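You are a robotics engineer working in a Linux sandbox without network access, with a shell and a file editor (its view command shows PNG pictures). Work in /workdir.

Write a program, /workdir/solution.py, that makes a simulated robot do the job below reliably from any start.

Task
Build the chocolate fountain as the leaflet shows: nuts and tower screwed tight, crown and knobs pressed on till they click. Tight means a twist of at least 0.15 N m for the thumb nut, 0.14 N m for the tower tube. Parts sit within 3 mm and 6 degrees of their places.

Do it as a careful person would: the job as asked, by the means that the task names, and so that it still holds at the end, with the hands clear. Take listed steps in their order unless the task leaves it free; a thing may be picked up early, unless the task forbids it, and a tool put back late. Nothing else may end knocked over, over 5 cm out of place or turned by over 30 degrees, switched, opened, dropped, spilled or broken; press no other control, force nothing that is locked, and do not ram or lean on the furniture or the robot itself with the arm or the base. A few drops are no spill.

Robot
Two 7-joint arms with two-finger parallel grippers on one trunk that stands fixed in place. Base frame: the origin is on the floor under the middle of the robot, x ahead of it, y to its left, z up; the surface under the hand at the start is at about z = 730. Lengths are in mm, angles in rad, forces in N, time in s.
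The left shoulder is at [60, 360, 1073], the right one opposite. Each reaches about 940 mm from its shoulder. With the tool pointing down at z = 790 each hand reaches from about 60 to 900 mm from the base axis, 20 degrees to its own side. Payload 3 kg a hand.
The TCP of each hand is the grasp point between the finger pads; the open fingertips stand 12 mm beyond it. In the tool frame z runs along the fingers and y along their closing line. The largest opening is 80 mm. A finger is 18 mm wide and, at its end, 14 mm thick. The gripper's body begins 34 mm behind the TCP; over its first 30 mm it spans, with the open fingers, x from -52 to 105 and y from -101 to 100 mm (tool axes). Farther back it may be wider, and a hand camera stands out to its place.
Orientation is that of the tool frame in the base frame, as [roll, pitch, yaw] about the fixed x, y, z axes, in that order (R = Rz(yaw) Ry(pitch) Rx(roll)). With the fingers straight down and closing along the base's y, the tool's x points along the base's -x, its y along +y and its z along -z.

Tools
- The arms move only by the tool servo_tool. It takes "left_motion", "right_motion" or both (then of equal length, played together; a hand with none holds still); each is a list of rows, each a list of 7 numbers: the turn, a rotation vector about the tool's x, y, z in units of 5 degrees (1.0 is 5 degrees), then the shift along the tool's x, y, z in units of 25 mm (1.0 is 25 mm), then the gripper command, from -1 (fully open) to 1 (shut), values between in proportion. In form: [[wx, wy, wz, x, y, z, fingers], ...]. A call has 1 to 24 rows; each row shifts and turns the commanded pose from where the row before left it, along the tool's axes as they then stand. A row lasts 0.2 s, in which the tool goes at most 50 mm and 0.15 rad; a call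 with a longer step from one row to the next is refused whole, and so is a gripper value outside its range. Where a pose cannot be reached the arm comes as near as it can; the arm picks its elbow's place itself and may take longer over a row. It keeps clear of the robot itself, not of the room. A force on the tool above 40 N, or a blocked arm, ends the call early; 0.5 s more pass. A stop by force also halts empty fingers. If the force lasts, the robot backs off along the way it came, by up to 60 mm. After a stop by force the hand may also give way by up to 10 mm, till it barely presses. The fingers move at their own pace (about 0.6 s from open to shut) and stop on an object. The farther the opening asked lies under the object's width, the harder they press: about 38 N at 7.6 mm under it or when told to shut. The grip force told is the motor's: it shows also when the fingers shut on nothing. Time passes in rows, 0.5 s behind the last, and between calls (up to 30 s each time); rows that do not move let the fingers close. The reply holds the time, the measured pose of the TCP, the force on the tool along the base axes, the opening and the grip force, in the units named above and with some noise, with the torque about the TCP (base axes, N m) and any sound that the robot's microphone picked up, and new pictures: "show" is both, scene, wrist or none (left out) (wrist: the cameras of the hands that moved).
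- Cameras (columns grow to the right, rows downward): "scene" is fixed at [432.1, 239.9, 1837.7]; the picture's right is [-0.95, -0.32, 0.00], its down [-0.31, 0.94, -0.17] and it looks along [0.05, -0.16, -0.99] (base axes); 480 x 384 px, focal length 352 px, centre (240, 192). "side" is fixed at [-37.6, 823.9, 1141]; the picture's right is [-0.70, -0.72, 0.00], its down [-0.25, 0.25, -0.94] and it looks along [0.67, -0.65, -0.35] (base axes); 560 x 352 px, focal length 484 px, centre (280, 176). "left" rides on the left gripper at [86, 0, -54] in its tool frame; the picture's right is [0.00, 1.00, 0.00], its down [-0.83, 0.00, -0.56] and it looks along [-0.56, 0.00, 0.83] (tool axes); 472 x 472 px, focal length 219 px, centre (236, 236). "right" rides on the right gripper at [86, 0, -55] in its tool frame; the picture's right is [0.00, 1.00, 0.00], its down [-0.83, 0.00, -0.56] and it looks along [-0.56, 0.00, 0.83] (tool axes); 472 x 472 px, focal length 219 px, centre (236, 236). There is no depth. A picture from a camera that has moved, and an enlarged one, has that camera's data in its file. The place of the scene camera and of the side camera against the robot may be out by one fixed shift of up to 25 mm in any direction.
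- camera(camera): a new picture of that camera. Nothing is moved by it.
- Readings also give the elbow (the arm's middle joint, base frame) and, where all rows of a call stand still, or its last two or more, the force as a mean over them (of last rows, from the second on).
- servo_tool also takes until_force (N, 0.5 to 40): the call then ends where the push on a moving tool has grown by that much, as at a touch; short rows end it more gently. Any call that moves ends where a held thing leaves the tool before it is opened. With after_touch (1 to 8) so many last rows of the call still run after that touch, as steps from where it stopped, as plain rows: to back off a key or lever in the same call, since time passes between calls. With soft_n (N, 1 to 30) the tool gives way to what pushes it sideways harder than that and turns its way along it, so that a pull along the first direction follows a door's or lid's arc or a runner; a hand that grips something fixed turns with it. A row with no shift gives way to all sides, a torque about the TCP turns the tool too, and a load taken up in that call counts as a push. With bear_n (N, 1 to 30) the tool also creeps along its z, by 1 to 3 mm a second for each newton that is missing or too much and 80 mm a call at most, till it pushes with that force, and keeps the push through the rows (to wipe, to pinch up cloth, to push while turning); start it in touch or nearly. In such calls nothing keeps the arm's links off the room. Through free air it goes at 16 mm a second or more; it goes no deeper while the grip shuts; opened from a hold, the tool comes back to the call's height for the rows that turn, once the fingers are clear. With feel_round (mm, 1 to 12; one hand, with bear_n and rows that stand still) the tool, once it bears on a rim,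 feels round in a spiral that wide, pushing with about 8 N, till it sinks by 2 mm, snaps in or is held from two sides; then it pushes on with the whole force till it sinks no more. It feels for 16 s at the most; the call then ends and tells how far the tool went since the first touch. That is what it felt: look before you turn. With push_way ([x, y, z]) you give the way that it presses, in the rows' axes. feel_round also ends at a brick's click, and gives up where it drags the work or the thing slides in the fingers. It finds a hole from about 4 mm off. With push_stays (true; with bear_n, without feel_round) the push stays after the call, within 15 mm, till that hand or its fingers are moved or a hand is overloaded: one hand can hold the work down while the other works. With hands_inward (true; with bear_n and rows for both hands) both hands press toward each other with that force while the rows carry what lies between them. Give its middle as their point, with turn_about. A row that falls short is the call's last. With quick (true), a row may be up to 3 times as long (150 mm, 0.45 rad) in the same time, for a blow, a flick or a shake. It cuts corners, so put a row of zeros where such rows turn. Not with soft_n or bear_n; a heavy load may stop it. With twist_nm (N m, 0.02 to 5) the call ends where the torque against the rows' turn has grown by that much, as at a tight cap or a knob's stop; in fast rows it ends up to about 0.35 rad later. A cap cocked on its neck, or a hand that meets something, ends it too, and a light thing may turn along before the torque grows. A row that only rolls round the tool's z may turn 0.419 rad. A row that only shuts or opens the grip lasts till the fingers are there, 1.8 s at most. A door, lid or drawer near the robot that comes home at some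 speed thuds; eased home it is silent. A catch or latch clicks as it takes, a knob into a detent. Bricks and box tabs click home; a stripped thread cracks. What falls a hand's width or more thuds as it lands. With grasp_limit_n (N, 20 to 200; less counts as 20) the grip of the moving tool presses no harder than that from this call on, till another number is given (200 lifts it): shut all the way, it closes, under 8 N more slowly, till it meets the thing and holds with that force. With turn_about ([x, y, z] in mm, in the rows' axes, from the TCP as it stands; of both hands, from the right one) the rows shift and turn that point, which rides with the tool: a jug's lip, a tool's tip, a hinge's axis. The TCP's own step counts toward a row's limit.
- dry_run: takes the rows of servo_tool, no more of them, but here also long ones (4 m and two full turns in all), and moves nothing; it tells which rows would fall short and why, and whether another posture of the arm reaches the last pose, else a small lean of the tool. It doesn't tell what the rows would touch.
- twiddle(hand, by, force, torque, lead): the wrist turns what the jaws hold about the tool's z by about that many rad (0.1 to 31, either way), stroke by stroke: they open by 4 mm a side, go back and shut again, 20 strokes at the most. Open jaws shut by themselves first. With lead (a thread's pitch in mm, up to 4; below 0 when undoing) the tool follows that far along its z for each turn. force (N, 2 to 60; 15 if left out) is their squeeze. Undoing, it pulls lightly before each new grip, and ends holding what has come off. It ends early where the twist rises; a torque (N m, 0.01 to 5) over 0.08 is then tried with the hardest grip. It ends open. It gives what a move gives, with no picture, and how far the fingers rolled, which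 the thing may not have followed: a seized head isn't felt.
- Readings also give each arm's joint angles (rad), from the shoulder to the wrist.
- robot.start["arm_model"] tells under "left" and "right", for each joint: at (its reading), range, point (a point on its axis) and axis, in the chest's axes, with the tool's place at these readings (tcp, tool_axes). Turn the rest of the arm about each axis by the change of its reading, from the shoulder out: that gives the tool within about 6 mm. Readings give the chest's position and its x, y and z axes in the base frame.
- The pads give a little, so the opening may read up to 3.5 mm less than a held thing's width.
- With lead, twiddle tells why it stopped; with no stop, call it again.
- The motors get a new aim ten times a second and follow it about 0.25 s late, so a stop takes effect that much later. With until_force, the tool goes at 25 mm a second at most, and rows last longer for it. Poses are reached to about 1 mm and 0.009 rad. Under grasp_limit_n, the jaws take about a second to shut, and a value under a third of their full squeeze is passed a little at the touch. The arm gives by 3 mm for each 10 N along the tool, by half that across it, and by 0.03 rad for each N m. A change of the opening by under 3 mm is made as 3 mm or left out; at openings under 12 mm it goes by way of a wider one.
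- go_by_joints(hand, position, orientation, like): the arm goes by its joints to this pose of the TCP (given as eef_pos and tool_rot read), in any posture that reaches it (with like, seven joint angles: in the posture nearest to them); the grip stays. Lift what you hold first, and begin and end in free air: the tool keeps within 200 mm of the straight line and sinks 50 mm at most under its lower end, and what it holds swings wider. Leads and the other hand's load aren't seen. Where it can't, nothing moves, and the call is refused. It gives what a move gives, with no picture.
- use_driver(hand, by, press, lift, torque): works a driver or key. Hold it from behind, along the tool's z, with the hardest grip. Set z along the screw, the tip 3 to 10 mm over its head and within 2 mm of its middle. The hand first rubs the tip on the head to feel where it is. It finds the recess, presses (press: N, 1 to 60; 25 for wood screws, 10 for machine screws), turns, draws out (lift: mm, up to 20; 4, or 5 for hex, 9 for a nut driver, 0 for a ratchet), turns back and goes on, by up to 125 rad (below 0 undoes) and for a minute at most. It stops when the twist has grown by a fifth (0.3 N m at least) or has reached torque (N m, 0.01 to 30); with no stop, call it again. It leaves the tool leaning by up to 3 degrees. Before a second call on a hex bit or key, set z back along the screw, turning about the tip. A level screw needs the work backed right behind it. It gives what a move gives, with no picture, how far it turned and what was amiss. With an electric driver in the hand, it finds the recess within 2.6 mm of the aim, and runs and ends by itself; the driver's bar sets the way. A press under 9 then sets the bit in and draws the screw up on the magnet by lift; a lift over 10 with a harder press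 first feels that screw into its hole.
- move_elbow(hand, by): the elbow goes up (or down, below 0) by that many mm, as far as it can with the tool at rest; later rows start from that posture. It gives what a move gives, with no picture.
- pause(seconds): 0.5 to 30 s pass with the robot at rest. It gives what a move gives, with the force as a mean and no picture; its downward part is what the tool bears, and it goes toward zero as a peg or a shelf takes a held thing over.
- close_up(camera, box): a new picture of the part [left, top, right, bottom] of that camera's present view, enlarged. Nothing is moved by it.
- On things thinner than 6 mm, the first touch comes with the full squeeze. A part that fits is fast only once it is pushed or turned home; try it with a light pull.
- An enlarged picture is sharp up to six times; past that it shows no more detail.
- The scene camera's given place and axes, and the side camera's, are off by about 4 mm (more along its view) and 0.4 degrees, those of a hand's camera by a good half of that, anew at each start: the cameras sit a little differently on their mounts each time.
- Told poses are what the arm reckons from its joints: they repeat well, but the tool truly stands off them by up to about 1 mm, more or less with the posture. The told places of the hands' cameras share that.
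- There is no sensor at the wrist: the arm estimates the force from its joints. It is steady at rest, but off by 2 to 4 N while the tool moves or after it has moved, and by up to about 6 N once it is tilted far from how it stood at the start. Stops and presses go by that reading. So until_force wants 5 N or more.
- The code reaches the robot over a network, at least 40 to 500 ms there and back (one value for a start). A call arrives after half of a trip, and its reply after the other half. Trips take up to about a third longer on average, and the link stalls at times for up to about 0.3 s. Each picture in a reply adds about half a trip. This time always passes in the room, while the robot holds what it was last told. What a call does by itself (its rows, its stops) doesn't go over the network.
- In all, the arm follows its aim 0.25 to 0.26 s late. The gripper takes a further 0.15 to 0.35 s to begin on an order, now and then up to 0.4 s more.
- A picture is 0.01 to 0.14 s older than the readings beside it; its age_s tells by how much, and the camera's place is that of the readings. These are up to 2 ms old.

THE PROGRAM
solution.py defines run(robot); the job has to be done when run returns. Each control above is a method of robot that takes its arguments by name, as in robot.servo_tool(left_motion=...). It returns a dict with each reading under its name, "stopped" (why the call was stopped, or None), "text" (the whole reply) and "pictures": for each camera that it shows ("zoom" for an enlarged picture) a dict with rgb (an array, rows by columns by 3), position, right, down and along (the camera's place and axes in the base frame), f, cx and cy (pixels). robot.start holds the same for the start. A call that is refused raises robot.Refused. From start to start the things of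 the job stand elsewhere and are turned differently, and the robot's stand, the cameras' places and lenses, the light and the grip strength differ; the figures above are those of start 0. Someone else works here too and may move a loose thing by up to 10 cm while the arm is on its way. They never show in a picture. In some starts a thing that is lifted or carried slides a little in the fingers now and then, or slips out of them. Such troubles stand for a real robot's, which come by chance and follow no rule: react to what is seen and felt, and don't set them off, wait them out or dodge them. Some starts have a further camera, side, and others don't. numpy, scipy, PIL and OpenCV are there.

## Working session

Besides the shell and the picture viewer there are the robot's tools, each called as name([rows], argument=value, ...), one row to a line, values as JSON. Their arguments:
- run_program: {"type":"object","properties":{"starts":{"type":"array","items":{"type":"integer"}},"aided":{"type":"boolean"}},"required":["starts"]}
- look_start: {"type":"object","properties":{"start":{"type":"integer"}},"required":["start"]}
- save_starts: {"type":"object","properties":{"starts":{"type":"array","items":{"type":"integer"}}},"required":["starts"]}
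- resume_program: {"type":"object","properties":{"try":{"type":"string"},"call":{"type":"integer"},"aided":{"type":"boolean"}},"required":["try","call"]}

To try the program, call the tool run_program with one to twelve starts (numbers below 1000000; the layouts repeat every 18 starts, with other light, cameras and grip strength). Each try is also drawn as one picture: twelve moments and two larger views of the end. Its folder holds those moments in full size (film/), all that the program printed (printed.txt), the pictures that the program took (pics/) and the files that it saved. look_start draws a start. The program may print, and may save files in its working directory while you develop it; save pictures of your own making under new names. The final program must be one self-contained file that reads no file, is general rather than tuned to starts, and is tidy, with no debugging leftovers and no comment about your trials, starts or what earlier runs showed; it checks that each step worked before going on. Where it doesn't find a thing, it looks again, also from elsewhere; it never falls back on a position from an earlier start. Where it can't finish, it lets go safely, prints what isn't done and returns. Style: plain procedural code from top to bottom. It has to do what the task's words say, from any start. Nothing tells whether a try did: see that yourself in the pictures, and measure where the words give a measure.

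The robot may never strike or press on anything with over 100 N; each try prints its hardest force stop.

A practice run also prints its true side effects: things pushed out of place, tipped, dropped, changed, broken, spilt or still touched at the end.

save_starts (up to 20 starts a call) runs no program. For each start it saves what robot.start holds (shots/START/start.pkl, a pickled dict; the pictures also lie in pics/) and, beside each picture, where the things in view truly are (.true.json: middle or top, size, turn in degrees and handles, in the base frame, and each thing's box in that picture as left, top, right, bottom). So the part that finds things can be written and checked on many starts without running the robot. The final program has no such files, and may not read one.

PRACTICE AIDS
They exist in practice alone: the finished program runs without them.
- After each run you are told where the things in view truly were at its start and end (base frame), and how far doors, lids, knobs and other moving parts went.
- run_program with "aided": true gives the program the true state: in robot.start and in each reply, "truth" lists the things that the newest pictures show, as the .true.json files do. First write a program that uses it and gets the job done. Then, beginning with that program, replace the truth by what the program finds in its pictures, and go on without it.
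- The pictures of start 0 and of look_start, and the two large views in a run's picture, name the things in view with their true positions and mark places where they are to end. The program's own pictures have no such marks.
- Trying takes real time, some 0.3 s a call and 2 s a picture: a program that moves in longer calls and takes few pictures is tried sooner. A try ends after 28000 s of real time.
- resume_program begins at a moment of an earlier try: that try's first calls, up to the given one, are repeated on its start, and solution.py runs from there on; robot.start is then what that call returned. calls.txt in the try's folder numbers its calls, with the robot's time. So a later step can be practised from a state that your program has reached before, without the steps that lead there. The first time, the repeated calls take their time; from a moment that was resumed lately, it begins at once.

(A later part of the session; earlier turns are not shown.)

```bash
cd /workdir; cat src/35_room.py src/40_survey.py
```

```text
# ---------------------------------------------------------------- room for the hands

def steps_left():
    """The steps that are still to do, each knob with the pin of its colour."""
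    pins = FOUNTAIN.get("pins", {})
    return [(kind, place + pins.get(kind, 0), mouth) for kind, place, mouth in STEPS[len(FOUNTAIN["on"]):]]


def on_base(points):
    """Points given in the frame of the fountain's base, in the robot's frame."""
    return FOUNTAIN["at"] + np.asarray(points, float) @ FOUNTAIN["axes"].T


def posts_at(posts, at, axes):
    """Posts (x, y, radius, top) given in a thing's own frame, in the base frame."""
    return [(*(at + axes @ (x, y, 0))[:2], radius, at[2] + top) for x, y, radius, top in posts]


def middle_of(thing):
    return thing["at"] + thing["axes"][:, 2] * height_of(thing["kind"]) / 2


def posts_of(thing, core=False):
    """Upright cylinders that cover a part, or only the room that nothing else can share with it."""
    kind, at, along = thing["kind"], thing["at"], thing["axes"][:, 2]
    drums = [drum for drum in PARTS[kind]["drums"] if not core or drum[0] <= core_of(kind)]
    if along[2] > 0.5:
        return posts_at([(0, 0, radius, high) for radius, _, high in drums], at, np.eye(3))
    posts = []
    for radius, low, high in drums:
        for z in np.clip(np.linspace(low + 2, high - 2, int(high - low) // 9 + 1), 4, height_of(kind) - 4):
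            for side in np.linspace(6 - radius, radius - 6, int(radius) // 6 + 1):
                x, y, level = at + z * along + side * np.cross(UP, along)
                posts.append((x, y, 6.0, level + radius))
    return posts


def fountain_posts(fitted):
    posts = [(0, 0, 80, 17), (0, 0, 77, 34), (0, 0, 74, 50), (0, 0, 3, 75)] + [(x, y, 3, 70) for x, y, _ in STUDS]
    posts += [(x, y, 24, 24) for x in (-88, -120) for y in (-38, 0, 38)] + [(x, y, 3, 35) for x, y, _ in PINS]
    for kind, (x, y, z) in fitted:
        if kind == "basin":
            posts += [(*86.5 * heading(angle)[:2], 2.5, z + 32) for angle in np.radians(np.arange(0, 360, 6))]
        else:
            posts += [(x, y, radius, z + high) for radius, _, high in PARTS[kind]["drums"]]
    return posts_at(posts, FOUNTAIN["at"], FOUNTAIN["axes"])


def all_posts(*but, later=0):
    """Posts for everything but these parts, as it stands now or will stand so many steps later."""
    steps = steps_left()[:later]
    gone = {kind for kind, _, _ in steps} - {kind for kind, _, _ in steps_left()[later:]}
    things = [thing for thing in THINGS if thing["kind"] not in gone and not any(thing is other for other in but)]
    loose = [post for thing in things for post in posts_of(thing)]
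    return np.array([*CLUTTER, *loose, *fountain_posts(FOUNTAIN["on"] + [(kind, place) for kind, place, _ in steps])])


@functools.cache
def gripper_points(opening):
    """Points on the gripper's underside, in the tool's frame: the fingers first."""
    fingers = [(x, side * (opening / 2 + out), z) for side in (-1, 1) for x in (-9, 0, 9)
               for out, z in ((0, 12), (14, 12), (20, -10), (26, -27))]
    palm = [(x, y, -37) for x in (-24, 0, 24) for y in np.linspace(-102, 102, 13)]
    palm += [(x, y, -37) for x in np.linspace(-24, 24, 7) for y in (-17, -8, 0, 8, 17)]
    palm += [(x, y, z) for x in (-31, 31) for y in np.linspace(-102, 102, 7) for z in (-50, -105)]
    box = [(x, y, z) for x in (-52, -40) for y in (-30, 0, 30) for z in (-47, -85)]
    camera = [(x, y, z) for x, z in ((45, -60), (62, -60), (78, -48), (95, -52), (110, -66), (110, -85)) for y in (-14, 0, 14)]
    return np.array(fingers + palm + box + camera, float), len(fingers)


def in_reach(hand, at, axes, spare=0.25):
    """Whether the arm is long enough for this pose, and the wrist has so many rad to spare."""
    roll = lean_and_yaw(hand, at, axes)[1] - bearing(at - 207 * axes[:, 2] - SHOULDER[hand]) - WRIST_MIDDLE[hand]
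    return 235 < np.linalg.norm(wrist_of(hand, at, axes)) < ARM and abs(roll) < WRIST_RANGE - spare


def least_gap(points, radii, posts):
    sideways = np.hypot(points[:, :1] - posts[:, 0], points[:, 1:2] - posts[:, 1]) - posts[:, 2]
    above = points[:, 2:] - posts[:, 3]
    gaps = np.where((sideways > 0) & (above > 0), np.hypot(sideways, above), np.maximum(sideways, above))
    return (gaps - radii).min(initial=40.0)


def clearance(hand, at, axes, opening, posts, load=None):
    """The least gap between the posts and the gripper, its forearm and the points of its load."""
    own, fingers = gripper_points(opening)
    points = (own if load is None else np.vstack([own, load])) @ axes.T + at
    low, high = points.min(0) - 40, points.max(0) + 40
    near = np.all((posts[:, :2] + posts[:, 2:3] > low[:2]) & (posts[:, :2] - posts[:, 2:3] < high[:2]), axis=1)
    wrist = wrist_of(hand, at, axes)
    length = np.linalg.norm(wrist)
    upward = UP - wrist * wrist[2] / length ** 2
    elbow = 0.45 * wrist + 0.7 * upward / np.linalg.norm(upward) * np.sqrt(max(360 ** 2 - length ** 2 / 4, 0))
    arm = np.array([at - 130 * axes[:, 2], at - 200 * axes[:, 2], *np.linspace(wrist, elbow, 6) + SHOULDER[hand]])
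    radii = np.array([[50], [60], [80], [80], [70], [65], [65], [65]])
    return min(points[fingers:len(own), 2].min() - TABLE, (arm[:, 2:] - radii).min() - TABLE,
               least_gap(points, 0, posts[near & (posts[:, 3] > low[2])]), least_gap(arm, radii, posts))


def load_of(hand):
    if hand not in HELD:
        return None
    held = HELD[hand]
    rims = outline([(radius, z) for radius, *ends in PARTS[held["kind"]]["drums"] for z in ends], 12.0, 24)
    return placed(rims, held["at"], held["axes"])[0]


def travel(hand, at, axes):
    """Go up, across at the lowest height that is clear, and down to a pose."""
    start, posts, load = pose(hand), all_posts(), load_of(hand)
    opening = max(JAWS[hand], NOW[hand + "_opening"])
    for height in np.arange(min(start[0][2], at[2]), TABLE + 420, 10):
        ends = [(np.append(there[:2], max(there[2], height)), turned) for there, turned in (start, (at, axes))]
        if all(clearance(hand, *each, opening, posts, load) > 14 for each in [*ends, *route(hand, *ends, height, 0.3)]):
            break
    rows = rows_through(hand, route(hand, start, (at, axes), height))
    if play(hand, rows + still(hand, 2))["stopped"] or np.linalg.norm(pose(hand)[0] - at) > 12:
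        raise Trouble(f"the {hand} hand did not get where it was sent")


def park(hand):
    at = np.array([380.0, 520.0 * np.sign(SHOULDER[hand][1]), TABLE + 330])
    if np.linalg.norm(pose(hand)[0] - at) > 30:
        travel(hand, at, facing(0))


def make_way_for(hand):
    park(other_than(hand))


def arm_follows(hand, poses):
    """Whether the arm, by a dry run, gets to the first of these poses and on through the others."""
    way = route(hand, pose(hand), poses[0], max(poses[0][0][2], TABLE + 150))
    rows = rows_through(hand, way[len(way) // 12::len(way) // 12 + 1] + poses, 1000.0, 1.5)
    return "fall short" not in call("dry_run", **{hand + "_motion": rows})["text"]


def sight_pose(hand, point, axes, up):
    """The lowest clear pose from which the camera looks down on a point, with the tool turned so if that can be."""
    posts, load = all_posts(), load_of(hand)
    lean, yaw = lean_and_yaw(hand, point, axes)
    outward = 0.35 * np.cross(heading(bearing(point - SHOULDER[hand])), UP)
    for axes in (facing(yaw + extra, tilt) for tilt in (lean, outward) for extra in (0, -0.4, 0.4, -0.9, 0.9, np.pi)):
        for rise in up + np.arange(0, 200, 20):
            for share in (0.8, 0.5, 0.2, 0.0):
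                at = point - share * axes @ LENS[hand]["at"] * (1, 1, 0) + rise * UP
                if in_reach(hand, at, axes, 0.1) and clearance(hand, at, axes, JAWS[hand], posts, load) > 9:
                    return at, axes
    raise Trouble("there is no room to take a close look")


# ---------------------------------------------------------------- surveying the table

def raised_points(cameras):
    """Points of whatever stands above the table, from three pictures taken a little apart."""
    greys = []
    for camera in cameras:
        light = np.log(camera["rgb"] + 20)
        greys.append(cv2.GaussianBlur(light, (0, 0), 0.8) - cv2.GaussianBlur(light, (0, 0), 5))
    first = cameras[0]
    rows, columns = first["rgb"].shape[:2]
    pixels = np.stack(np.meshgrid(np.arange(columns), np.arange(int(0.8 * rows))), -1) + 0.5
    rays = (np.dstack([(pixels - first["centre"]) / first["f"], np.ones(pixels.shape[:2])]) @ first["axes"].T)
    rays = (rays / np.maximum(-rays[..., 2:], 0.05)).astype(np.float32)
    depths = (first["at"][2] - TABLE) / np.arange(0.38, 2.6, 0.025)
    own = sample(greys[0], pixels)
    costs = np.zeros((len(depths), *pixels.shape[:2]), np.float32)
    for cost, depth in zip(costs, depths):
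        for camera, grey in zip(cameras[1:], greys[1:]):
            cost += cv2.blur(abs(sample(grey, project(camera, first["at"] + rays * depth)) - own).sum(2), (7, 7))
    best = costs.argmin(0)
    points = first["at"] + rays * depths[best][..., None]
    rival = np.where(abs(np.arange(len(depths))[:, None, None] - best) > 3, costs, np.inf).min(0)
    sure = (costs.min(0) + 0.02 < 0.6 * rival) & (abs(cv2.medianBlur(best.astype(np.uint8), 5) - best) < 2)
    for camera in cameras:
        sure &= in_view(camera, points)
    sure = cv2.morphologyEx(sure.astype(np.uint8), cv2.MORPH_OPEN, np.ones((3, 3))) > 0
    return points[sure & (points[..., 2] > TABLE + 18)]


def tints(rgb):
    """Red against green, green against blue, and brightness, as logarithms."""
    red, green, blue = np.moveaxis(np.log(rgb + 8), -1, 0)
    return np.stack([red - green, green - blue, green], -1)


def tints_at(camera, points):
    return tints(sample(camera["rgb"], project(camera, points)[None])[0])


def overhead(camera):
    """The picture redrawn on a level just over the table, a pixel to a millimetre: rows along x, columns along y."""
    xs, ys = np.arange(220.0, 1060.0), np.round(camera["at"][1]) + np.arange(-390.0, 390.0)
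    grid = np.stack(np.broadcast_arrays(xs[:, None], ys[None, :], TABLE + 15), -1)
    rgb = sample(cv2.GaussianBlur(camera["rgb"], (0, 0), 0.5), project(camera, grid))
    seen = in_view(camera, grid)
    tint = tints(rgb)
    wood = np.median(tint[180:560, 240:540][seen[180:560, 240:540]], axis=0)
    return {"grid": grid, "edges": edge_map(rgb) * seen[..., None], "tint": tint, "seen": seen, "wood": wood}


def ring_scores(camera, view, rings):
    """For each place in the overhead view, how well a part with these rings would lie on edges there."""
    eye, grid = camera["at"], view["grid"]
    total, count = np.zeros(grid.shape[:2], np.float32), 0
    for radius, z in rings:
        scale = (eye[2] - grid[0, 0, 2]) / (eye[2] - TABLE - z)
        size = int(radius * scale) + 2
        across, along = np.meshgrid(*2 * [np.arange(-size, size + 1.0)])
        band = np.maximum(1 - abs(np.hypot(across, along) - radius * scale), 0)
        double = 2 * np.arctan2(along, across)
        score = sum(cv2.filter2D(view["edges"][..., k], -1, band * wave(double) / band.sum())
                    for k, wave in enumerate((np.cos, np.sin)))
        total += sample(score, (eye + (grid - eye) * scale - grid[0, 0])[..., 1::-1] + 0.5)
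        count += 1
    return total / count


def peaks(score, gap, least, most):
    found = np.argwhere((score == cv2.dilate(score, np.ones((gap, gap)))) & (score > least))
    return [tuple(index) for index in found[np.argsort(-score[tuple(found.T)])][:most]]


def colour_amiss(camera, kind, at, wood):
    """How far the colour at this place is from that of the part; much, if no bare table is round it."""
    part = PARTS[kind]
    around = tints_at(camera, outline([(core_of(kind) + 12, 0)])[0] + at)
    bare = (abs(around[:, 0] - wood[0]) < 0.17) & (around[:, 1] > wood[1] - 0.28)
    if bare.mean() < 0.3:
        return 1.0
    table = np.append(wood[:2], np.median(around[bare, 2]))
    colour = np.median(tints_at(camera, outline([part["spot"]])[0] + at), axis=0) - table
    return abs(colour - np.clip(colour, *part["colour"])) @ (2.0, 2.0, 0.7)


def standing_parts(camera, view, kinds):
    """Where low parts of these kinds seem to stand: by their rings, their colour and their whole outline."""
    found = []
    for kind in kinds:
        score = ring_scores(camera, view, PARTS[kind]["rings"])
        places = [(index, np.append(view["grid"][index][:2], TABLE)) for index in peaks(score, 21, 0.4, 30)]
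        ranked = sorted(((score[index] - colour_amiss(camera, kind, at, view["wood"]), at) for index, at in places),
                        key=lambda entry: -entry[0])
        for merit, at in ranked[:5 if kind in ("thumb nut", "sleeve") else 2]:
            if merit > 0.4:
                at, axes, share = find_part(camera, kind, at, np.eye(3), 2.0, 2.0)
                found.append({"kind": kind, "at": at * (1, 1, 0) + TABLE * UP, "axes": axes, "score": (merit + share) / 2})
    return found


def lying_tubes(camera, view, known, raised):
    """Where a tube seems to lie: a grey bar of the right height that its outline fits."""
    grid = view["grid"][::3, ::3]
    grey = np.clip((view["wood"] - view["tint"])[..., :2].sum(2) / 0.5, 0, 1) * view["seen"]
    grey = cv2.blur(grey.astype(np.float32), (3, 3))[::3, ::3].copy()
    for thing in known:
        grey[np.linalg.norm(grid - thing["at"] - 15 * UP, axis=2) < core_of(thing["kind"]) + 3] = 0
    across, along = np.meshgrid(*2 * [np.arange(-84.0, 85.0, 3.0)])
    angles, scores = np.radians(np.arange(0, 180, 6)), []
    for angle in angles:
        u, v = along * np.cos(angle) + across * np.sin(angle), across * np.cos(angle) - along * np.sin(angle)
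        bar, left, right, ends = (cv2.filter2D(grey, -1, mask / mask.sum()) for mask in (
            (abs(u) < 60) & (abs(v) < 10), (abs(u) < 60) & (abs(v - 25) < 5), (abs(u) < 60) & (abs(v + 25) < 5),
            (abs(abs(u) - 76) < 8) & (abs(v) < 10)))
        scores.append(bar - 0.5 * np.minimum(left, right) - 0.2 * (left + right) - 0.4 * ends)
    found, best = [], np.max(scores, 0)
    for index in peaks(best, 13, 0.2, 5):
        angle = angles[np.argmax([score[index] for score in scores])]
        for way in (heading(angle), -heading(angle)):
            axes = turn(lean_of(way * np.cos(0.05) - UP * np.sin(0.05)))
            at = np.append(grid[index][:2], TABLE + 20) - 62 * axes[:, 2]
            at, axes, share = find_part(camera, "tube", at, axes, 13.0, 1.0)
            local = (raised - at) @ axes
            support = ((np.hypot(local[:, 0], local[:, 1]) < 24) & (abs(local[:, 2] - 62) < 62)).sum()
            score = 0.7 * share + 0.3 * best[index] + 0.2 * min(support / 300, 1)
            found.append({"kind": "tube", "at": at, "axes": axes, "score": score})
    return found


def tall_parts(camera, raised, kinds):
    """Where the auger or the tube seems to stand: something tall and thin that its outline fits."""
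    tall = raised[(raised[:, 2] > TABLE + 60) & (raised[:, 2] < TABLE + 165)]
    tall = tall[np.linalg.norm((tall - camera["at"])[:, :2], axis=1) < 480]
    _, first, counts = np.unique(tall[:, :2] // 12, axis=0, return_index=True, return_counts=True)
    spots = []
    for middle in tall[first[counts > 4]]:
        distance = np.linalg.norm((tall - middle)[:, :2], axis=1)
        near = tall[distance < 32]
        if (distance < 65).sum() < 1.4 * len(near) and all(apart(middle, spot) > 35 for _, spot in spots):
            spots.append((np.percentile(near[:, 2], 90), np.median(near, axis=0)))
    found = []
    for _, spot in sorted(spots, key=lambda entry: -entry[0])[:4]:
        for kind, rise in (("auger", 12), ("tube", 0)):
            if kind in kinds:
                at, axes, share = find_part(camera, kind, np.append(spot[:2], TABLE + rise), np.eye(3), 14.0)
                found.append({"kind": kind, "at": at, "axes": axes, "score": share})
    return found


def stand_posts(camera, auger):
    """Posts for the auger's stand: its cup, its board and the peg on that."""
    corners = np.array([(-30, -30, 0), (108, -30, 0), (108, 30, 0), (-30, 30, 0)], float)
    edges = [(np.linspace(a, b, 20), np.tile((b - a) / np.linalg.norm(b - a), (20, 1)))
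             for a, b in zip(corners, np.roll(corners, 1, axis=0))]
    at, axes, share = locate(camera, joined(*edges, outline([(11, 21.5, 76, 0)])), auger["at"], np.eye(3),
                             (3, 3, 0, 0, 0, np.pi), pivot=auger["at"])
    posts = [(x, y, 11, 0) for x in np.linspace(-20, 98, 8) for y in (-20, 0, 20)] + [(76, 0, 13, 22)]
    return posts_at([(0, 0, 18.5, 33)] + posts * (share > 0.3), at, axes)


def wide_views(shift):
    """Both cameras look over the table from three places, and then closely. Returns their four pictures each."""
    views = {hand: [] for hand in HANDS}
    for x, out, lean in ((400, 0, -0.25), (490, 0, -0.25), (400, 90, -0.25), (450, 0, 0.15)):
        rows = {}
        for hand, side in zip(HANDS, (1, -1)):
            axes = facing(0, (0, lean, 0))
            at = np.array([x, 30 + side * (250 + out), TABLE + 500]) + shift - axes @ LENS[hand]["at"]
            rows[hand] = rows_through(hand, route(hand, pose(hand), (at, axes), TABLE + 330))
        count = max(len(each) for each in rows.values())
        rows = {hand: each + still(hand, count - len(each)) for hand, each in rows.items()}
        for first in range(0, count, 24):
            reply = call("servo_tool", show="wrist" if lean < 0 and first + 24 >= count else "none",
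                         **{hand + "_motion": each[first:first + 24] for hand, each in rows.items()})
        for hand in HANDS:
            if lean < 0:
                views[hand].append(camera_from(reply["pictures"][hand], hand))
                continue
            side = 0.36 * LENS[hand]["size"][0]
            tiles = [[call("close_up", camera=hand, box=[x, y, x + side, y + side])["pictures"]["zoom"]
                      for x in LENS[hand]["centre"][0] - np.array([side, 0])] for y in (0.0, side)]
            whole = np.vstack([np.hstack([tile["rgb"] for tile in row]) for row in tiles])
            views[hand].append(camera_from(dict(tiles[0][0], rgb=whole), hand))
    return views


def base_yaw(camera, at):
    """Which way the base is turned: its dark panel lies on its -x side."""
    patch = np.array([(x, y, 24.0) for x in range(-135, -85, 10) for y in range(-55, 56, 10)])
    yaws = np.radians(np.arange(0, 360, 2))
    reds = [np.minimum(tints_at(camera, patch @ spin(yaw).T + at) @ (2, 2, 1), 6.0).mean() for yaw in yaws]
    return yaws[np.argmin(reds)]


def find_base(cameras):
    """Note where the base stands, unless it is still where it was measured to be."""
    kind = "base with basin" if FOUNTAIN["on"] else "base"
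    sightings = [(thing, camera) for camera, view in cameras for thing in standing_parts(camera, view, [kind])]
    if not sightings or any(apart(thing["at"], FOUNTAIN["at"]) < 9 for thing, _ in sightings if "at" in FOUNTAIN):
        return
    base, camera = max(sightings, key=lambda entry: entry[0]["score"])
    FOUNTAIN.update(at=base["at"], axes=spin(base_yaw(camera, base["at"])))
    rings = outline([(radius, 24) for radius in range(12, 21)])[0]
    reds = [np.percentile(tints_at(camera, on_base(rings + pin))[:, 0], 90) for pin in PINS]
    FOUNTAIN.setdefault("pins", {"red knob": PINS[np.argmax(reds)], "white knob": PINS[np.argmin(reds)]})


def mistakes_about(thing):
    return sum(kind == thing["kind"] and apart(at, thing["at"]) < 12 for kind, at in MISTAKEN)


def admit(sightings, least, wanted, before):
    """Add the most credible sightings to THINGS, as far as such parts are missing and there is room for them."""
    def credit(thing):
        again = any(other["kind"] == thing["kind"] and apart(other["at"], thing["at"]) < 15 for other in before)
        beyond = min(apart(middle_of(thing), shoulder) for shoulder in SHOULDER.values()) - 820
        return thing["score"] + 0.25 * again - 0.35 * mistakes_about(thing) - max(beyond, 0) / 400

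    for thing in sorted(sightings, key=credit, reverse=True):
        missing = wanted.count(thing["kind"]) > sum(other["kind"] == thing["kind"] for other in THINGS)
        taken = [*fountain_posts(FOUNTAIN["on"]), *(post for other in THINGS for post in posts_of(other, True))]
        room = all(apart(middle_of(thing), post) > post[2] + core_of(thing["kind"]) - 14 for post in taken)
        if thing["score"] > least and missing and room:
            THINGS.append(thing)


def take_stock(views, wanted):
    """Fill THINGS and CLUTTER from the wide views. A part that is hidden now is taken to be where it was last seen."""
    raised = np.vstack([raised_points(views[hand][:3]) for hand in HANDS])
    cameras = [(views[hand][3], overhead(views[hand][3])) for hand in HANDS]
    find_base(cameras)
    if "at" not in FOUNTAIN:
        raise Trouble("the base was not found")
    before = [dict(thing, score=1.0) for thing in THINGS if not mistakes_about(thing)]
    THINGS.clear()
    tall = [thing for camera, _ in cameras for thing in tall_parts(camera, raised, wanted)]
    low = [thing for camera, view in cameras for thing in standing_parts(camera, view, set(wanted) - {"tube", "auger"})]
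    admit([thing for thing in tall if thing["kind"] == "auger"], 0.33, wanted, before)
    admit(low, 0.45, wanted, before)
    if "tube" in wanted:
        admit(tall + [thing for camera, view in cameras for thing in lying_tubes(camera, view, THINGS, raised)], 0.35, wanted, before)
    admit(before, 0.0, wanted, [])

    known = np.array([*fountain_posts(FOUNTAIN["on"]), *(post for thing in THINGS for post in posts_of(thing))])
    gaps = np.hypot(raised[:, :1] - known[:, 0], raised[:, 1:2] - known[:, 1]) - known[:, 2]
    raised = raised[gaps.min(1) > np.where(raised[:, 2] < TABLE + 45, 32, 16)]
    cells, cell, counts = np.unique(raised[:, :2] // 12, axis=0, return_inverse=True, return_counts=True)
    CLUTTER[:] = [(*(cells[k] + 0.5) * 12, 4.0, np.percentile(raised[cell.ravel() == k, 2], 75))
                  for k in np.flatnonzero(counts > 3)]
    for auger in (thing for thing in THINGS if thing["kind"] == "auger"):
        FOUNTAIN["stand"] = stand_posts(min(cameras, key=lambda entry: apart(entry[0]["at"], auger["at"]))[0], auger)
    CLUTTER.extend(FOUNTAIN.get("stand", []))


def survey(wanted, shift):
    take_stock(wide_views(shift), wanted)
    for hand in HANDS:
        park(hand)
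```

```bash
cd /workdir; cat src/50_handle.py
```

```text
# ---------------------------------------------------------------- taking parts and putting them down

def calibrate(hand):
    """Measure how the hand's camera really sits, from four views of one hub."""
    make_way_for(hand)
    plans, posts = [], all_posts()
    for thing in THINGS:
        if thing["kind"].endswith(("tier", "foot", "sleeve", "crown")):
            top = thing["at"] + UP * height_of(thing["kind"])
            middle = bearing(top - SHOULDER[hand]) + 0.5 * WRIST_MIDDLE[hand]
            for extra in (0, 30, 60):
                poses = [(top - facing(middle + yaw) @ (side, across, up + extra), facing(middle + yaw))
                         for yaw, side, across, up in ((0, 0, 0, 170), (-1.45, 0, 0, 55), (0, 70, 45, 55), (1.45, 0, 0, 55))]
                if all(in_reach(hand, *each) and clearance(hand, *each, 80, posts) > 15 for each in poses):
                    cost = 3 * extra + abs(apart(top, SHOULDER[hand]) - 550) + 200 * (thing["kind"] == "sleeve")
                    plans.append((cost + 300 * sum(apart(top, at) < 20 for _, at, _ in FAILED), thing, top, poses))
    if not plans:
        raise Trouble(f"the {hand} camera has nothing to be measured on")
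    _, thing, top, poses = min(plans, key=lambda plan: plan[0])
    hub, views = outline([(radius, 0) for radius, _ in PARTS[thing["kind"]]["rings"][:2]]), []
    for each in poses:
        travel(hand, *each)
        camera = look(hand, hub[0] + top, 14)
        seen, _, share = locate(camera, hub, top, np.eye(3), (12, 12, 6, 0, 0, 0))
        views.append((camera, seen))
        if share < 0.5 or solve_mount(hand, views, top[2]) > 3.5:
            MOUNT[hand] = np.zeros(6)
            FAILED.append((thing["kind"], top, np.eye(3)))
            raise Trouble(f"the {hand} camera could not be measured")
        top = np.append(seen[:2], top[2])


def grasps(thing):
    """Ways to grip a part: the tool's place and axes, what speaks against them, and if the part can be fitted from them."""
    kind, at, axes = thing["kind"], thing["at"], thing["axes"]
    height = PARTS[kind]["grip"][0]
    leans = (0.0, -0.3, 0.3, -0.55, 0.55, -0.78, 0.78, -1.0, 1.0)
    if axes[2, 2] < 0.5:
        rolls = ((0, 0), (0, 6), (-0.17, 3), (0.17, 3), (-0.12, 6), (0.12, 6), (-0.33, 6), (0.33, 6))
        for z, way, lean, (roll, higher) in itertools.product((58, 22, 76, 94, 104, 114, 10), (1, -1), leans, rolls):
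            along = axes[:, 2] * way
            across = np.cross(UP, along) / np.hypot(*along[:2])
            tool = np.column_stack([-along, across, np.cross(across, along)]) @ turn((roll, 0, 0))
            cost = 25 * abs(lean) + 25 * abs(roll) + higher + abs(z - 58) / 15
            yield at + axes[:, 2] * z - higher * tool[:, 2], tool @ turn((0, lean, 0)), cost, z in (22, 58) and (way, lean) == (1, 0)
        return
    for yaw in np.radians(np.arange(0, 360, 15)):
        if kind == "basin":
            for side in (-1, 1):
                out = side * facing(yaw)[:, 1]
                yield at + 84.1 * out + height * UP, facing(yaw, 0.3 * np.cross(UP, out)), 0.0, True
            continue
        for lean, higher in itertools.product(leans, (0, 4) if kind.endswith(("knob", "nut")) else (0,)):
            lift = 12 * np.cos(lean) + 9 * abs(np.sin(lean)) - 12 + higher
            tool = facing(yaw, lean_of(axes[:, 2])) @ turn((0, lean, 0))
            yield at + axes[:, 2] * (height + lift), tool, 25 * abs(lean) + 1.5 * higher, not higher and abs(lean) < 0.4


def opening_for(kind):
    return PARTS[kind]["grip"][1] + (19 if kind == "basin" else 12)


def grip_on(thing, at, axes):
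    """A part's pose in the frame of a tool that stands so."""
    return {"kind": thing["kind"], "at": (thing["at"] - at) @ axes, "axes": axes.T @ thing["axes"]}


def tool_for(held, at, axes):
    """The tool's pose that gives a held part this pose."""
    tool = axes @ held["axes"].T
    return at - tool @ held["at"], tool


def held_pose(hand):
    at, axes = pose(hand)
    return at + axes @ HELD[hand]["at"], axes @ HELD[hand]["axes"]


def strain(hand, at, axes):
    """How much turning and stretching a pose asks of the arm."""
    yaw = lean_and_yaw(hand, at, axes)[1]
    middle = bearing(at - SHOULDER[hand]) + WRIST_MIDDLE[hand]
    stretch = max(np.linalg.norm(wrist_of(hand, at, axes)) - 660, 0) / 25
    return 0.4 * (yaw - middle) ** 2 + 0.8 * abs(yaw - lean_and_yaw(hand, *pose(hand))[1]) + stretch


def open_grasps(thing, hands, posts):
    """The grips of a part that are in reach and clear, each with its hand and the room round it."""
    for at, axes, cost, fits in grasps(thing):
        for hand in hands:
            if in_reach(hand, at, axes) and in_reach(hand, at + 45 * UP, axes):
                room = clearance(hand, at, axes, opening_for(thing["kind"]), posts)
                if room > -2:
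                    yield hand, at, axes, cost, fits, room


def choose_grasp(thing, hands, suits):
    """The best hand and pose for gripping a part, and whether suits() accepts that grip; if not, it is a makeshift."""
    options = []
    for hand, at, axes, cost, fits, room in open_grasps(thing, hands, all_posts(thing)):
        failed = sum(kind == thing["kind"] and np.linalg.norm(at - there) < 20 and np.trace(axes.T @ turned) > 2.8
                     for kind, there, turned in FAILED)
        merit = min(room, 14) + 4 * min(room, 5) - cost - strain(hand, at, axes) - 12 * failed
        options.append((merit, hand, at, axes, fits))
    options.sort(key=lambda option: -option[0])
    for direct in (True, False):
        for merit, hand, at, axes, fits in options:
            if not direct or fits and merit > options[0][0] - 18 and suits(hand, grip_on(thing, at, axes)):
                make_way_for(hand)
                if arm_follows(hand, [(at + 45 * UP, axes), (at, axes)]):
                    return hand, at, axes, direct
    MISTAKEN.append((thing["kind"], thing["at"]))
    raise Trouble(f"no hand can get at the {thing['kind']}")


def inspect(hand, thing, axes):
    """Look at a loose part from close above, and note where exactly it is."""
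    kind, lying = thing["kind"], thing["axes"][2, 2] < 0.5
    JAWS[hand] = 80.0
    top = middle_of(thing) + UP * (20 if lying else height_of(kind) / 2)
    travel(hand, *sight_pose(hand, top, axes, 35 + min(radius_of(kind) + 50 * lying, 70)))
    for reach in (14.0, 2.0):
        points = placed(shape_of(kind, pose(hand)[0], thing["at"], thing["axes"]), thing["at"], thing["axes"])[0]
        at, axes, share = find_part(look(hand, points, reach + 4), kind, thing["at"], thing["axes"], reach, 0.3 + lying * reach / 2)
        if share < (0.3 if kind in ("tube", "auger") else 0.5):
            MISTAKEN.append((kind, thing["at"]))
            raise Trouble(f"the {kind} is not where it was seen")
        thing.update(at=at, axes=axes)


def check_grip(hand):
    kind = HELD[hand]["kind"]
    opening, width = NOW[hand + "_opening"], PARTS[kind]["grip"][1]
    if not max(width - 4.5, 0.8) < opening < width + 3 or NOW[hand + "_grip_force"] < 0.7:
        raise Trouble(f"the {kind} is not properly between the fingers")


def pick_up(hand, thing, at, axes):
    kind = thing["kind"]
    above = at + UP * max(thing["at"][2] + height_of(kind) * (thing["axes"][2, 2] > 0.5) + 24 - at[2], 45 * (kind == "tube"))
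    JAWS[hand] = opening_for(kind)
    travel(hand, above, axes)
    settle(hand, above, axes, 1.2)
    FAILED.append((kind, at, axes))
    glide(hand, at, step=6.0, until_force=9)
    if pose(hand)[0][2] > at[2] + 2.5:
        raise Trouble(f"the fingers met something on their way to the {kind}")
    settle(hand, at, axes, 0.8)
    set_jaws(hand, PARTS[kind].get("shut", 0))
    THINGS[:] = [other for other in THINGS if other is not thing]
    HELD[hand] = grip_on(thing, *pose(hand))
    HELD[hand]["at"][1] = grip_on(thing, at, axes)["at"][1]
    check_grip(hand)
    if glide(hand, at + UP * (45 if kind == "auger" else 40), step=15.0)["stopped"]:
        raise Trouble(f"the {kind} could not be lifted")
    check_grip(hand)
    FAILED.pop()


def check_hold(hand):
    """Look at the held part, and note it if it has slid or turned in the fingers."""
    check_grip(hand)
    kind, (tool, tool_axes), (at, axes) = HELD[hand]["kind"], pose(hand), held_pose(hand)
    eye = tool + tool_axes @ LENS[hand]["at"]
    camera = look(hand, placed(shape_of(kind, eye, at, axes), at, axes)[0], 10)
    across = tool_axes[:, 1] @ axes
    squash = np.outer(across, across) * (1 - NOW[hand + "_opening"] / PARTS[kind]["grip"][1]) * ("shut" in PARTS[kind])
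    tight, wide = (1.5, 0.8, 0.6, 0.02, 0.04, 0.03), (7, 2, 7, 0.1, 0.2, 0.2)
    best = 0.3
    for tilt, reach, doubt in [(0, tight, 0.0), (0, wide, 0.08)] + [(tilt, wide, 0.15) for tilt in (-0.35, 0.35, -0.7, 0.7)]:
        if tilt and best > 0.5:
            break
        swing = turn(tilt * tool_axes[:, 1])
        guess = tool + swing @ (at - tool), swing @ axes
        shape = placed(shape_of(kind, eye, *guess), 0, np.eye(3) - squash)
        there, turned, share = locate(camera, shape, *guess, reach, tool_axes, tool)
        if share - doubt > best:
            best = share - doubt
            HELD[hand] = grip_on({"kind": kind, "at": there, "axes": turned}, tool, tool_axes)


def let_go(hand, rise=35.0):
    set_jaws(hand, NOW[hand + "_opening"] + 11)
    HELD.pop(hand, None)
    glide(hand, pose(hand)[0] + UP * rise, step=20.0)


def lower(hand, height, force=7.0, step=3.0):
    """Lower the held part to this height, or till it meets something. Returns how far short of the height it is."""
    glide(hand, pose(hand)[0] + UP * (height - held_pose(hand)[0][2]), step=step, until_force=force)
    return held_pose(hand)[0][2] - height


def set_down(hand):
    """Put the held part on a free place on the table where both hands can get at it."""
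    held, posts, options = HELD[hand], np.vstack([all_posts(), all_posts(later=len(STEPS))]), []
    kind, axes = held["kind"], held_pose(hand)[1]
    lying = axes[2, 2] < 0.5
    level = turn(lean_of(heading(bearing(axes[:, 2])) - 0.05 * UP)) if lying else np.eye(3)
    level = turn(turn_of(level @ turn(lean_of(axes[:, 2])).T)) @ axes
    for x, y in ((x, y) for x in range(420, 760, 20) for y in range(-260, 420, 20)):
        middle = np.array([x, y, TABLE + 20.0 * lying])
        room = (np.hypot(posts[:, 0] - x, posts[:, 1] - y) - posts[:, 2]).min() - (65 if lying else radius_of(kind))
        far = max(apart(middle, SHOULDER[each]) for each in HANDS)
        options.append((min(room, 45) - max(far - 740, 0) / 2 - apart(middle, pose(hand)[0]) / 60, middle))
    for _, middle in sorted(options, key=lambda option: -option[0])[:25]:
        turns = [spin(yaw) @ level for yaw in np.radians(np.arange(0, 360, 15))]
        things = [{"kind": kind, "at": middle - 62 * lying * axes[:, 2], "axes": axes} for axes in turns]
        for thing in sorted(things, key=lambda thing: strain(hand, *tool_for(held, thing["at"], thing["axes"]))):
            at, axes = tool_for(held, thing["at"], thing["axes"])
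            retaken = not lying or any(fits and in_reach(each, there, turned) and clearance(each, there, turned, 47, posts) > 8
                                       for there, turned, _, fits in grasps(thing) for each in HANDS)
            if (in_reach(hand, at, axes) and clearance(hand, at, axes, opening_for(kind), posts, load_of(hand)) > 5
                    and retaken and arm_follows(hand, [(at + 40 * UP, axes), (at, axes)])):
                travel(hand, at + 40 * UP, axes)
                check_grip(hand)
                glide(hand, at + 9 * UP)
                lower(hand, thing["at"][2] - 3, step=2.0)
                let_go(hand, 45.0)
                THINGS.append(dict(thing, score=1.0))
                return THINGS[-1]
    raise Trouble(f"there is no free place for the {kind}")


def take(thing, suits):
    """Look at a part and pick it up. Returns the hand, and whether the grip is one that suits()."""
    hand, at, axes, _ = choose_grasp(thing, HANDS, suits)
    inspect(hand, thing, axes)
    hand, at, axes, direct = choose_grasp(thing, [hand], suits)
    pick_up(hand, thing, at, axes)
    return hand, direct


def fetch(kind, suits):
    """Pick up a part in a grip that suits(); if there is none where it is, move it first. Returns the hand."""
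    things = [thing for thing in THINGS if thing["kind"] == kind]
    if not things:
        raise Trouble(f"the {kind} was not found")
    thing = min(things, key=lambda thing: apart(thing["at"], (400, 0)) - 100 * best_room(thing))
    for _ in range(3):
        hand, direct = take(thing, suits)
        if direct:
            return hand
        thing = set_down(hand)
    raise Trouble(f"the {kind} could not be taken in a useful grip")


def best_room(thing, *without, later=0):
    """How much room, up to 8 mm, there is to grip a part now or so many steps later."""
    best = -2.0
    for *_, room in open_grasps(thing, HANDS, all_posts(thing, *without, later=later)):
        best = max(best, room)
        if best > 8:
            return 8.0
    return best


def move_cornered_parts():
    """Move parts into the open that could hardly be got at once the fountain has grown, or what blocks them."""
    turns = {kind: later for later, (kind, _, _) in enumerate(steps_left())}
    for thing in list(THINGS):
        later = turns[thing["kind"]]
        then = best_room(thing, later=later)
        if then < 7 and best_room(thing) > then + 0.5:
            set_down(take(thing, lambda hand, held: False)[0])
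        elif then < 2:
            for other in [other for other in THINGS if other is not thing and apart(middle_of(other), middle_of(thing)) < 130]:
                if min(best_room(thing, other, later=later), best_room(other)) > 4:
                    set_down(take(other, lambda hand, held: False)[0])
                    break


def pass_over(giver):
    """Hand the tube, held across its middle, to the other hand, which takes it by its upper end. Returns that hand."""
    taker, posts = other_than(giver), all_posts()
    side = np.sign(SHOULDER[taker][1])
    giving, taking = (facing(way * np.pi / 2, (way * np.pi / 4, 0, 0)) for way in (side, -side))
    for height in np.arange(170.0, 330.0, 10.0):
        end = np.array([480.0, 0.0, TABLE + height])
        there = end - giving @ (HELD[giver]["at"] + HELD[giver]["axes"][:, 2] * height_of("tube"))
        if min(clearance(giver, there, giving, 50, posts, load_of(giver)), clearance(taker, end, taking, 80, posts)) > 30:
            break
    travel(giver, there, giving)
    check_hold(giver)
    at, axes = held_pose(giver)
    JAWS[taker] = 60.0
    travel(taker, at + axes[:, 2] * (height_of("tube") + 30), taking)
    shape = shape_of("tube", pose(taker)[0] + taking @ LENS[taker]["at"], at, axes)
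    at, axes, share = locate(look(taker, placed(shape, at, axes)[0], 8), shape, at, axes, (5, 5, 4, 0.05, 0.05, 0), axes)
    if share < 0.3:
        raise Trouble("the tube was not seen in the other hand")
    taking = taking @ turn(lean_of(-axes[:, 2] @ taking))
    grip = at + axes[:, 2] * PARTS["tube"]["grip"][0]
    settle(taker, grip + axes[:, 2] * 35, taking, 1.0)
    if glide(taker, grip, step=6.0, until_force=9)["stopped"]:
        raise Trouble("the fingers met something on their way to the tube")
    settle(taker, grip, taking, 0.6)
    set_jaws(taker, 0)
    HELD[taker] = grip_on({"kind": "tube", "at": at, "axes": axes}, *pose(taker))
    HELD[taker]["at"][1] = 0
    check_grip(taker)
    set_jaws(giver, 60)
    del HELD[giver]
    glide(giver, pose(giver)[0] - 70 * giving[:, 2], step=25.0)
    park(giver)
    return taker
```

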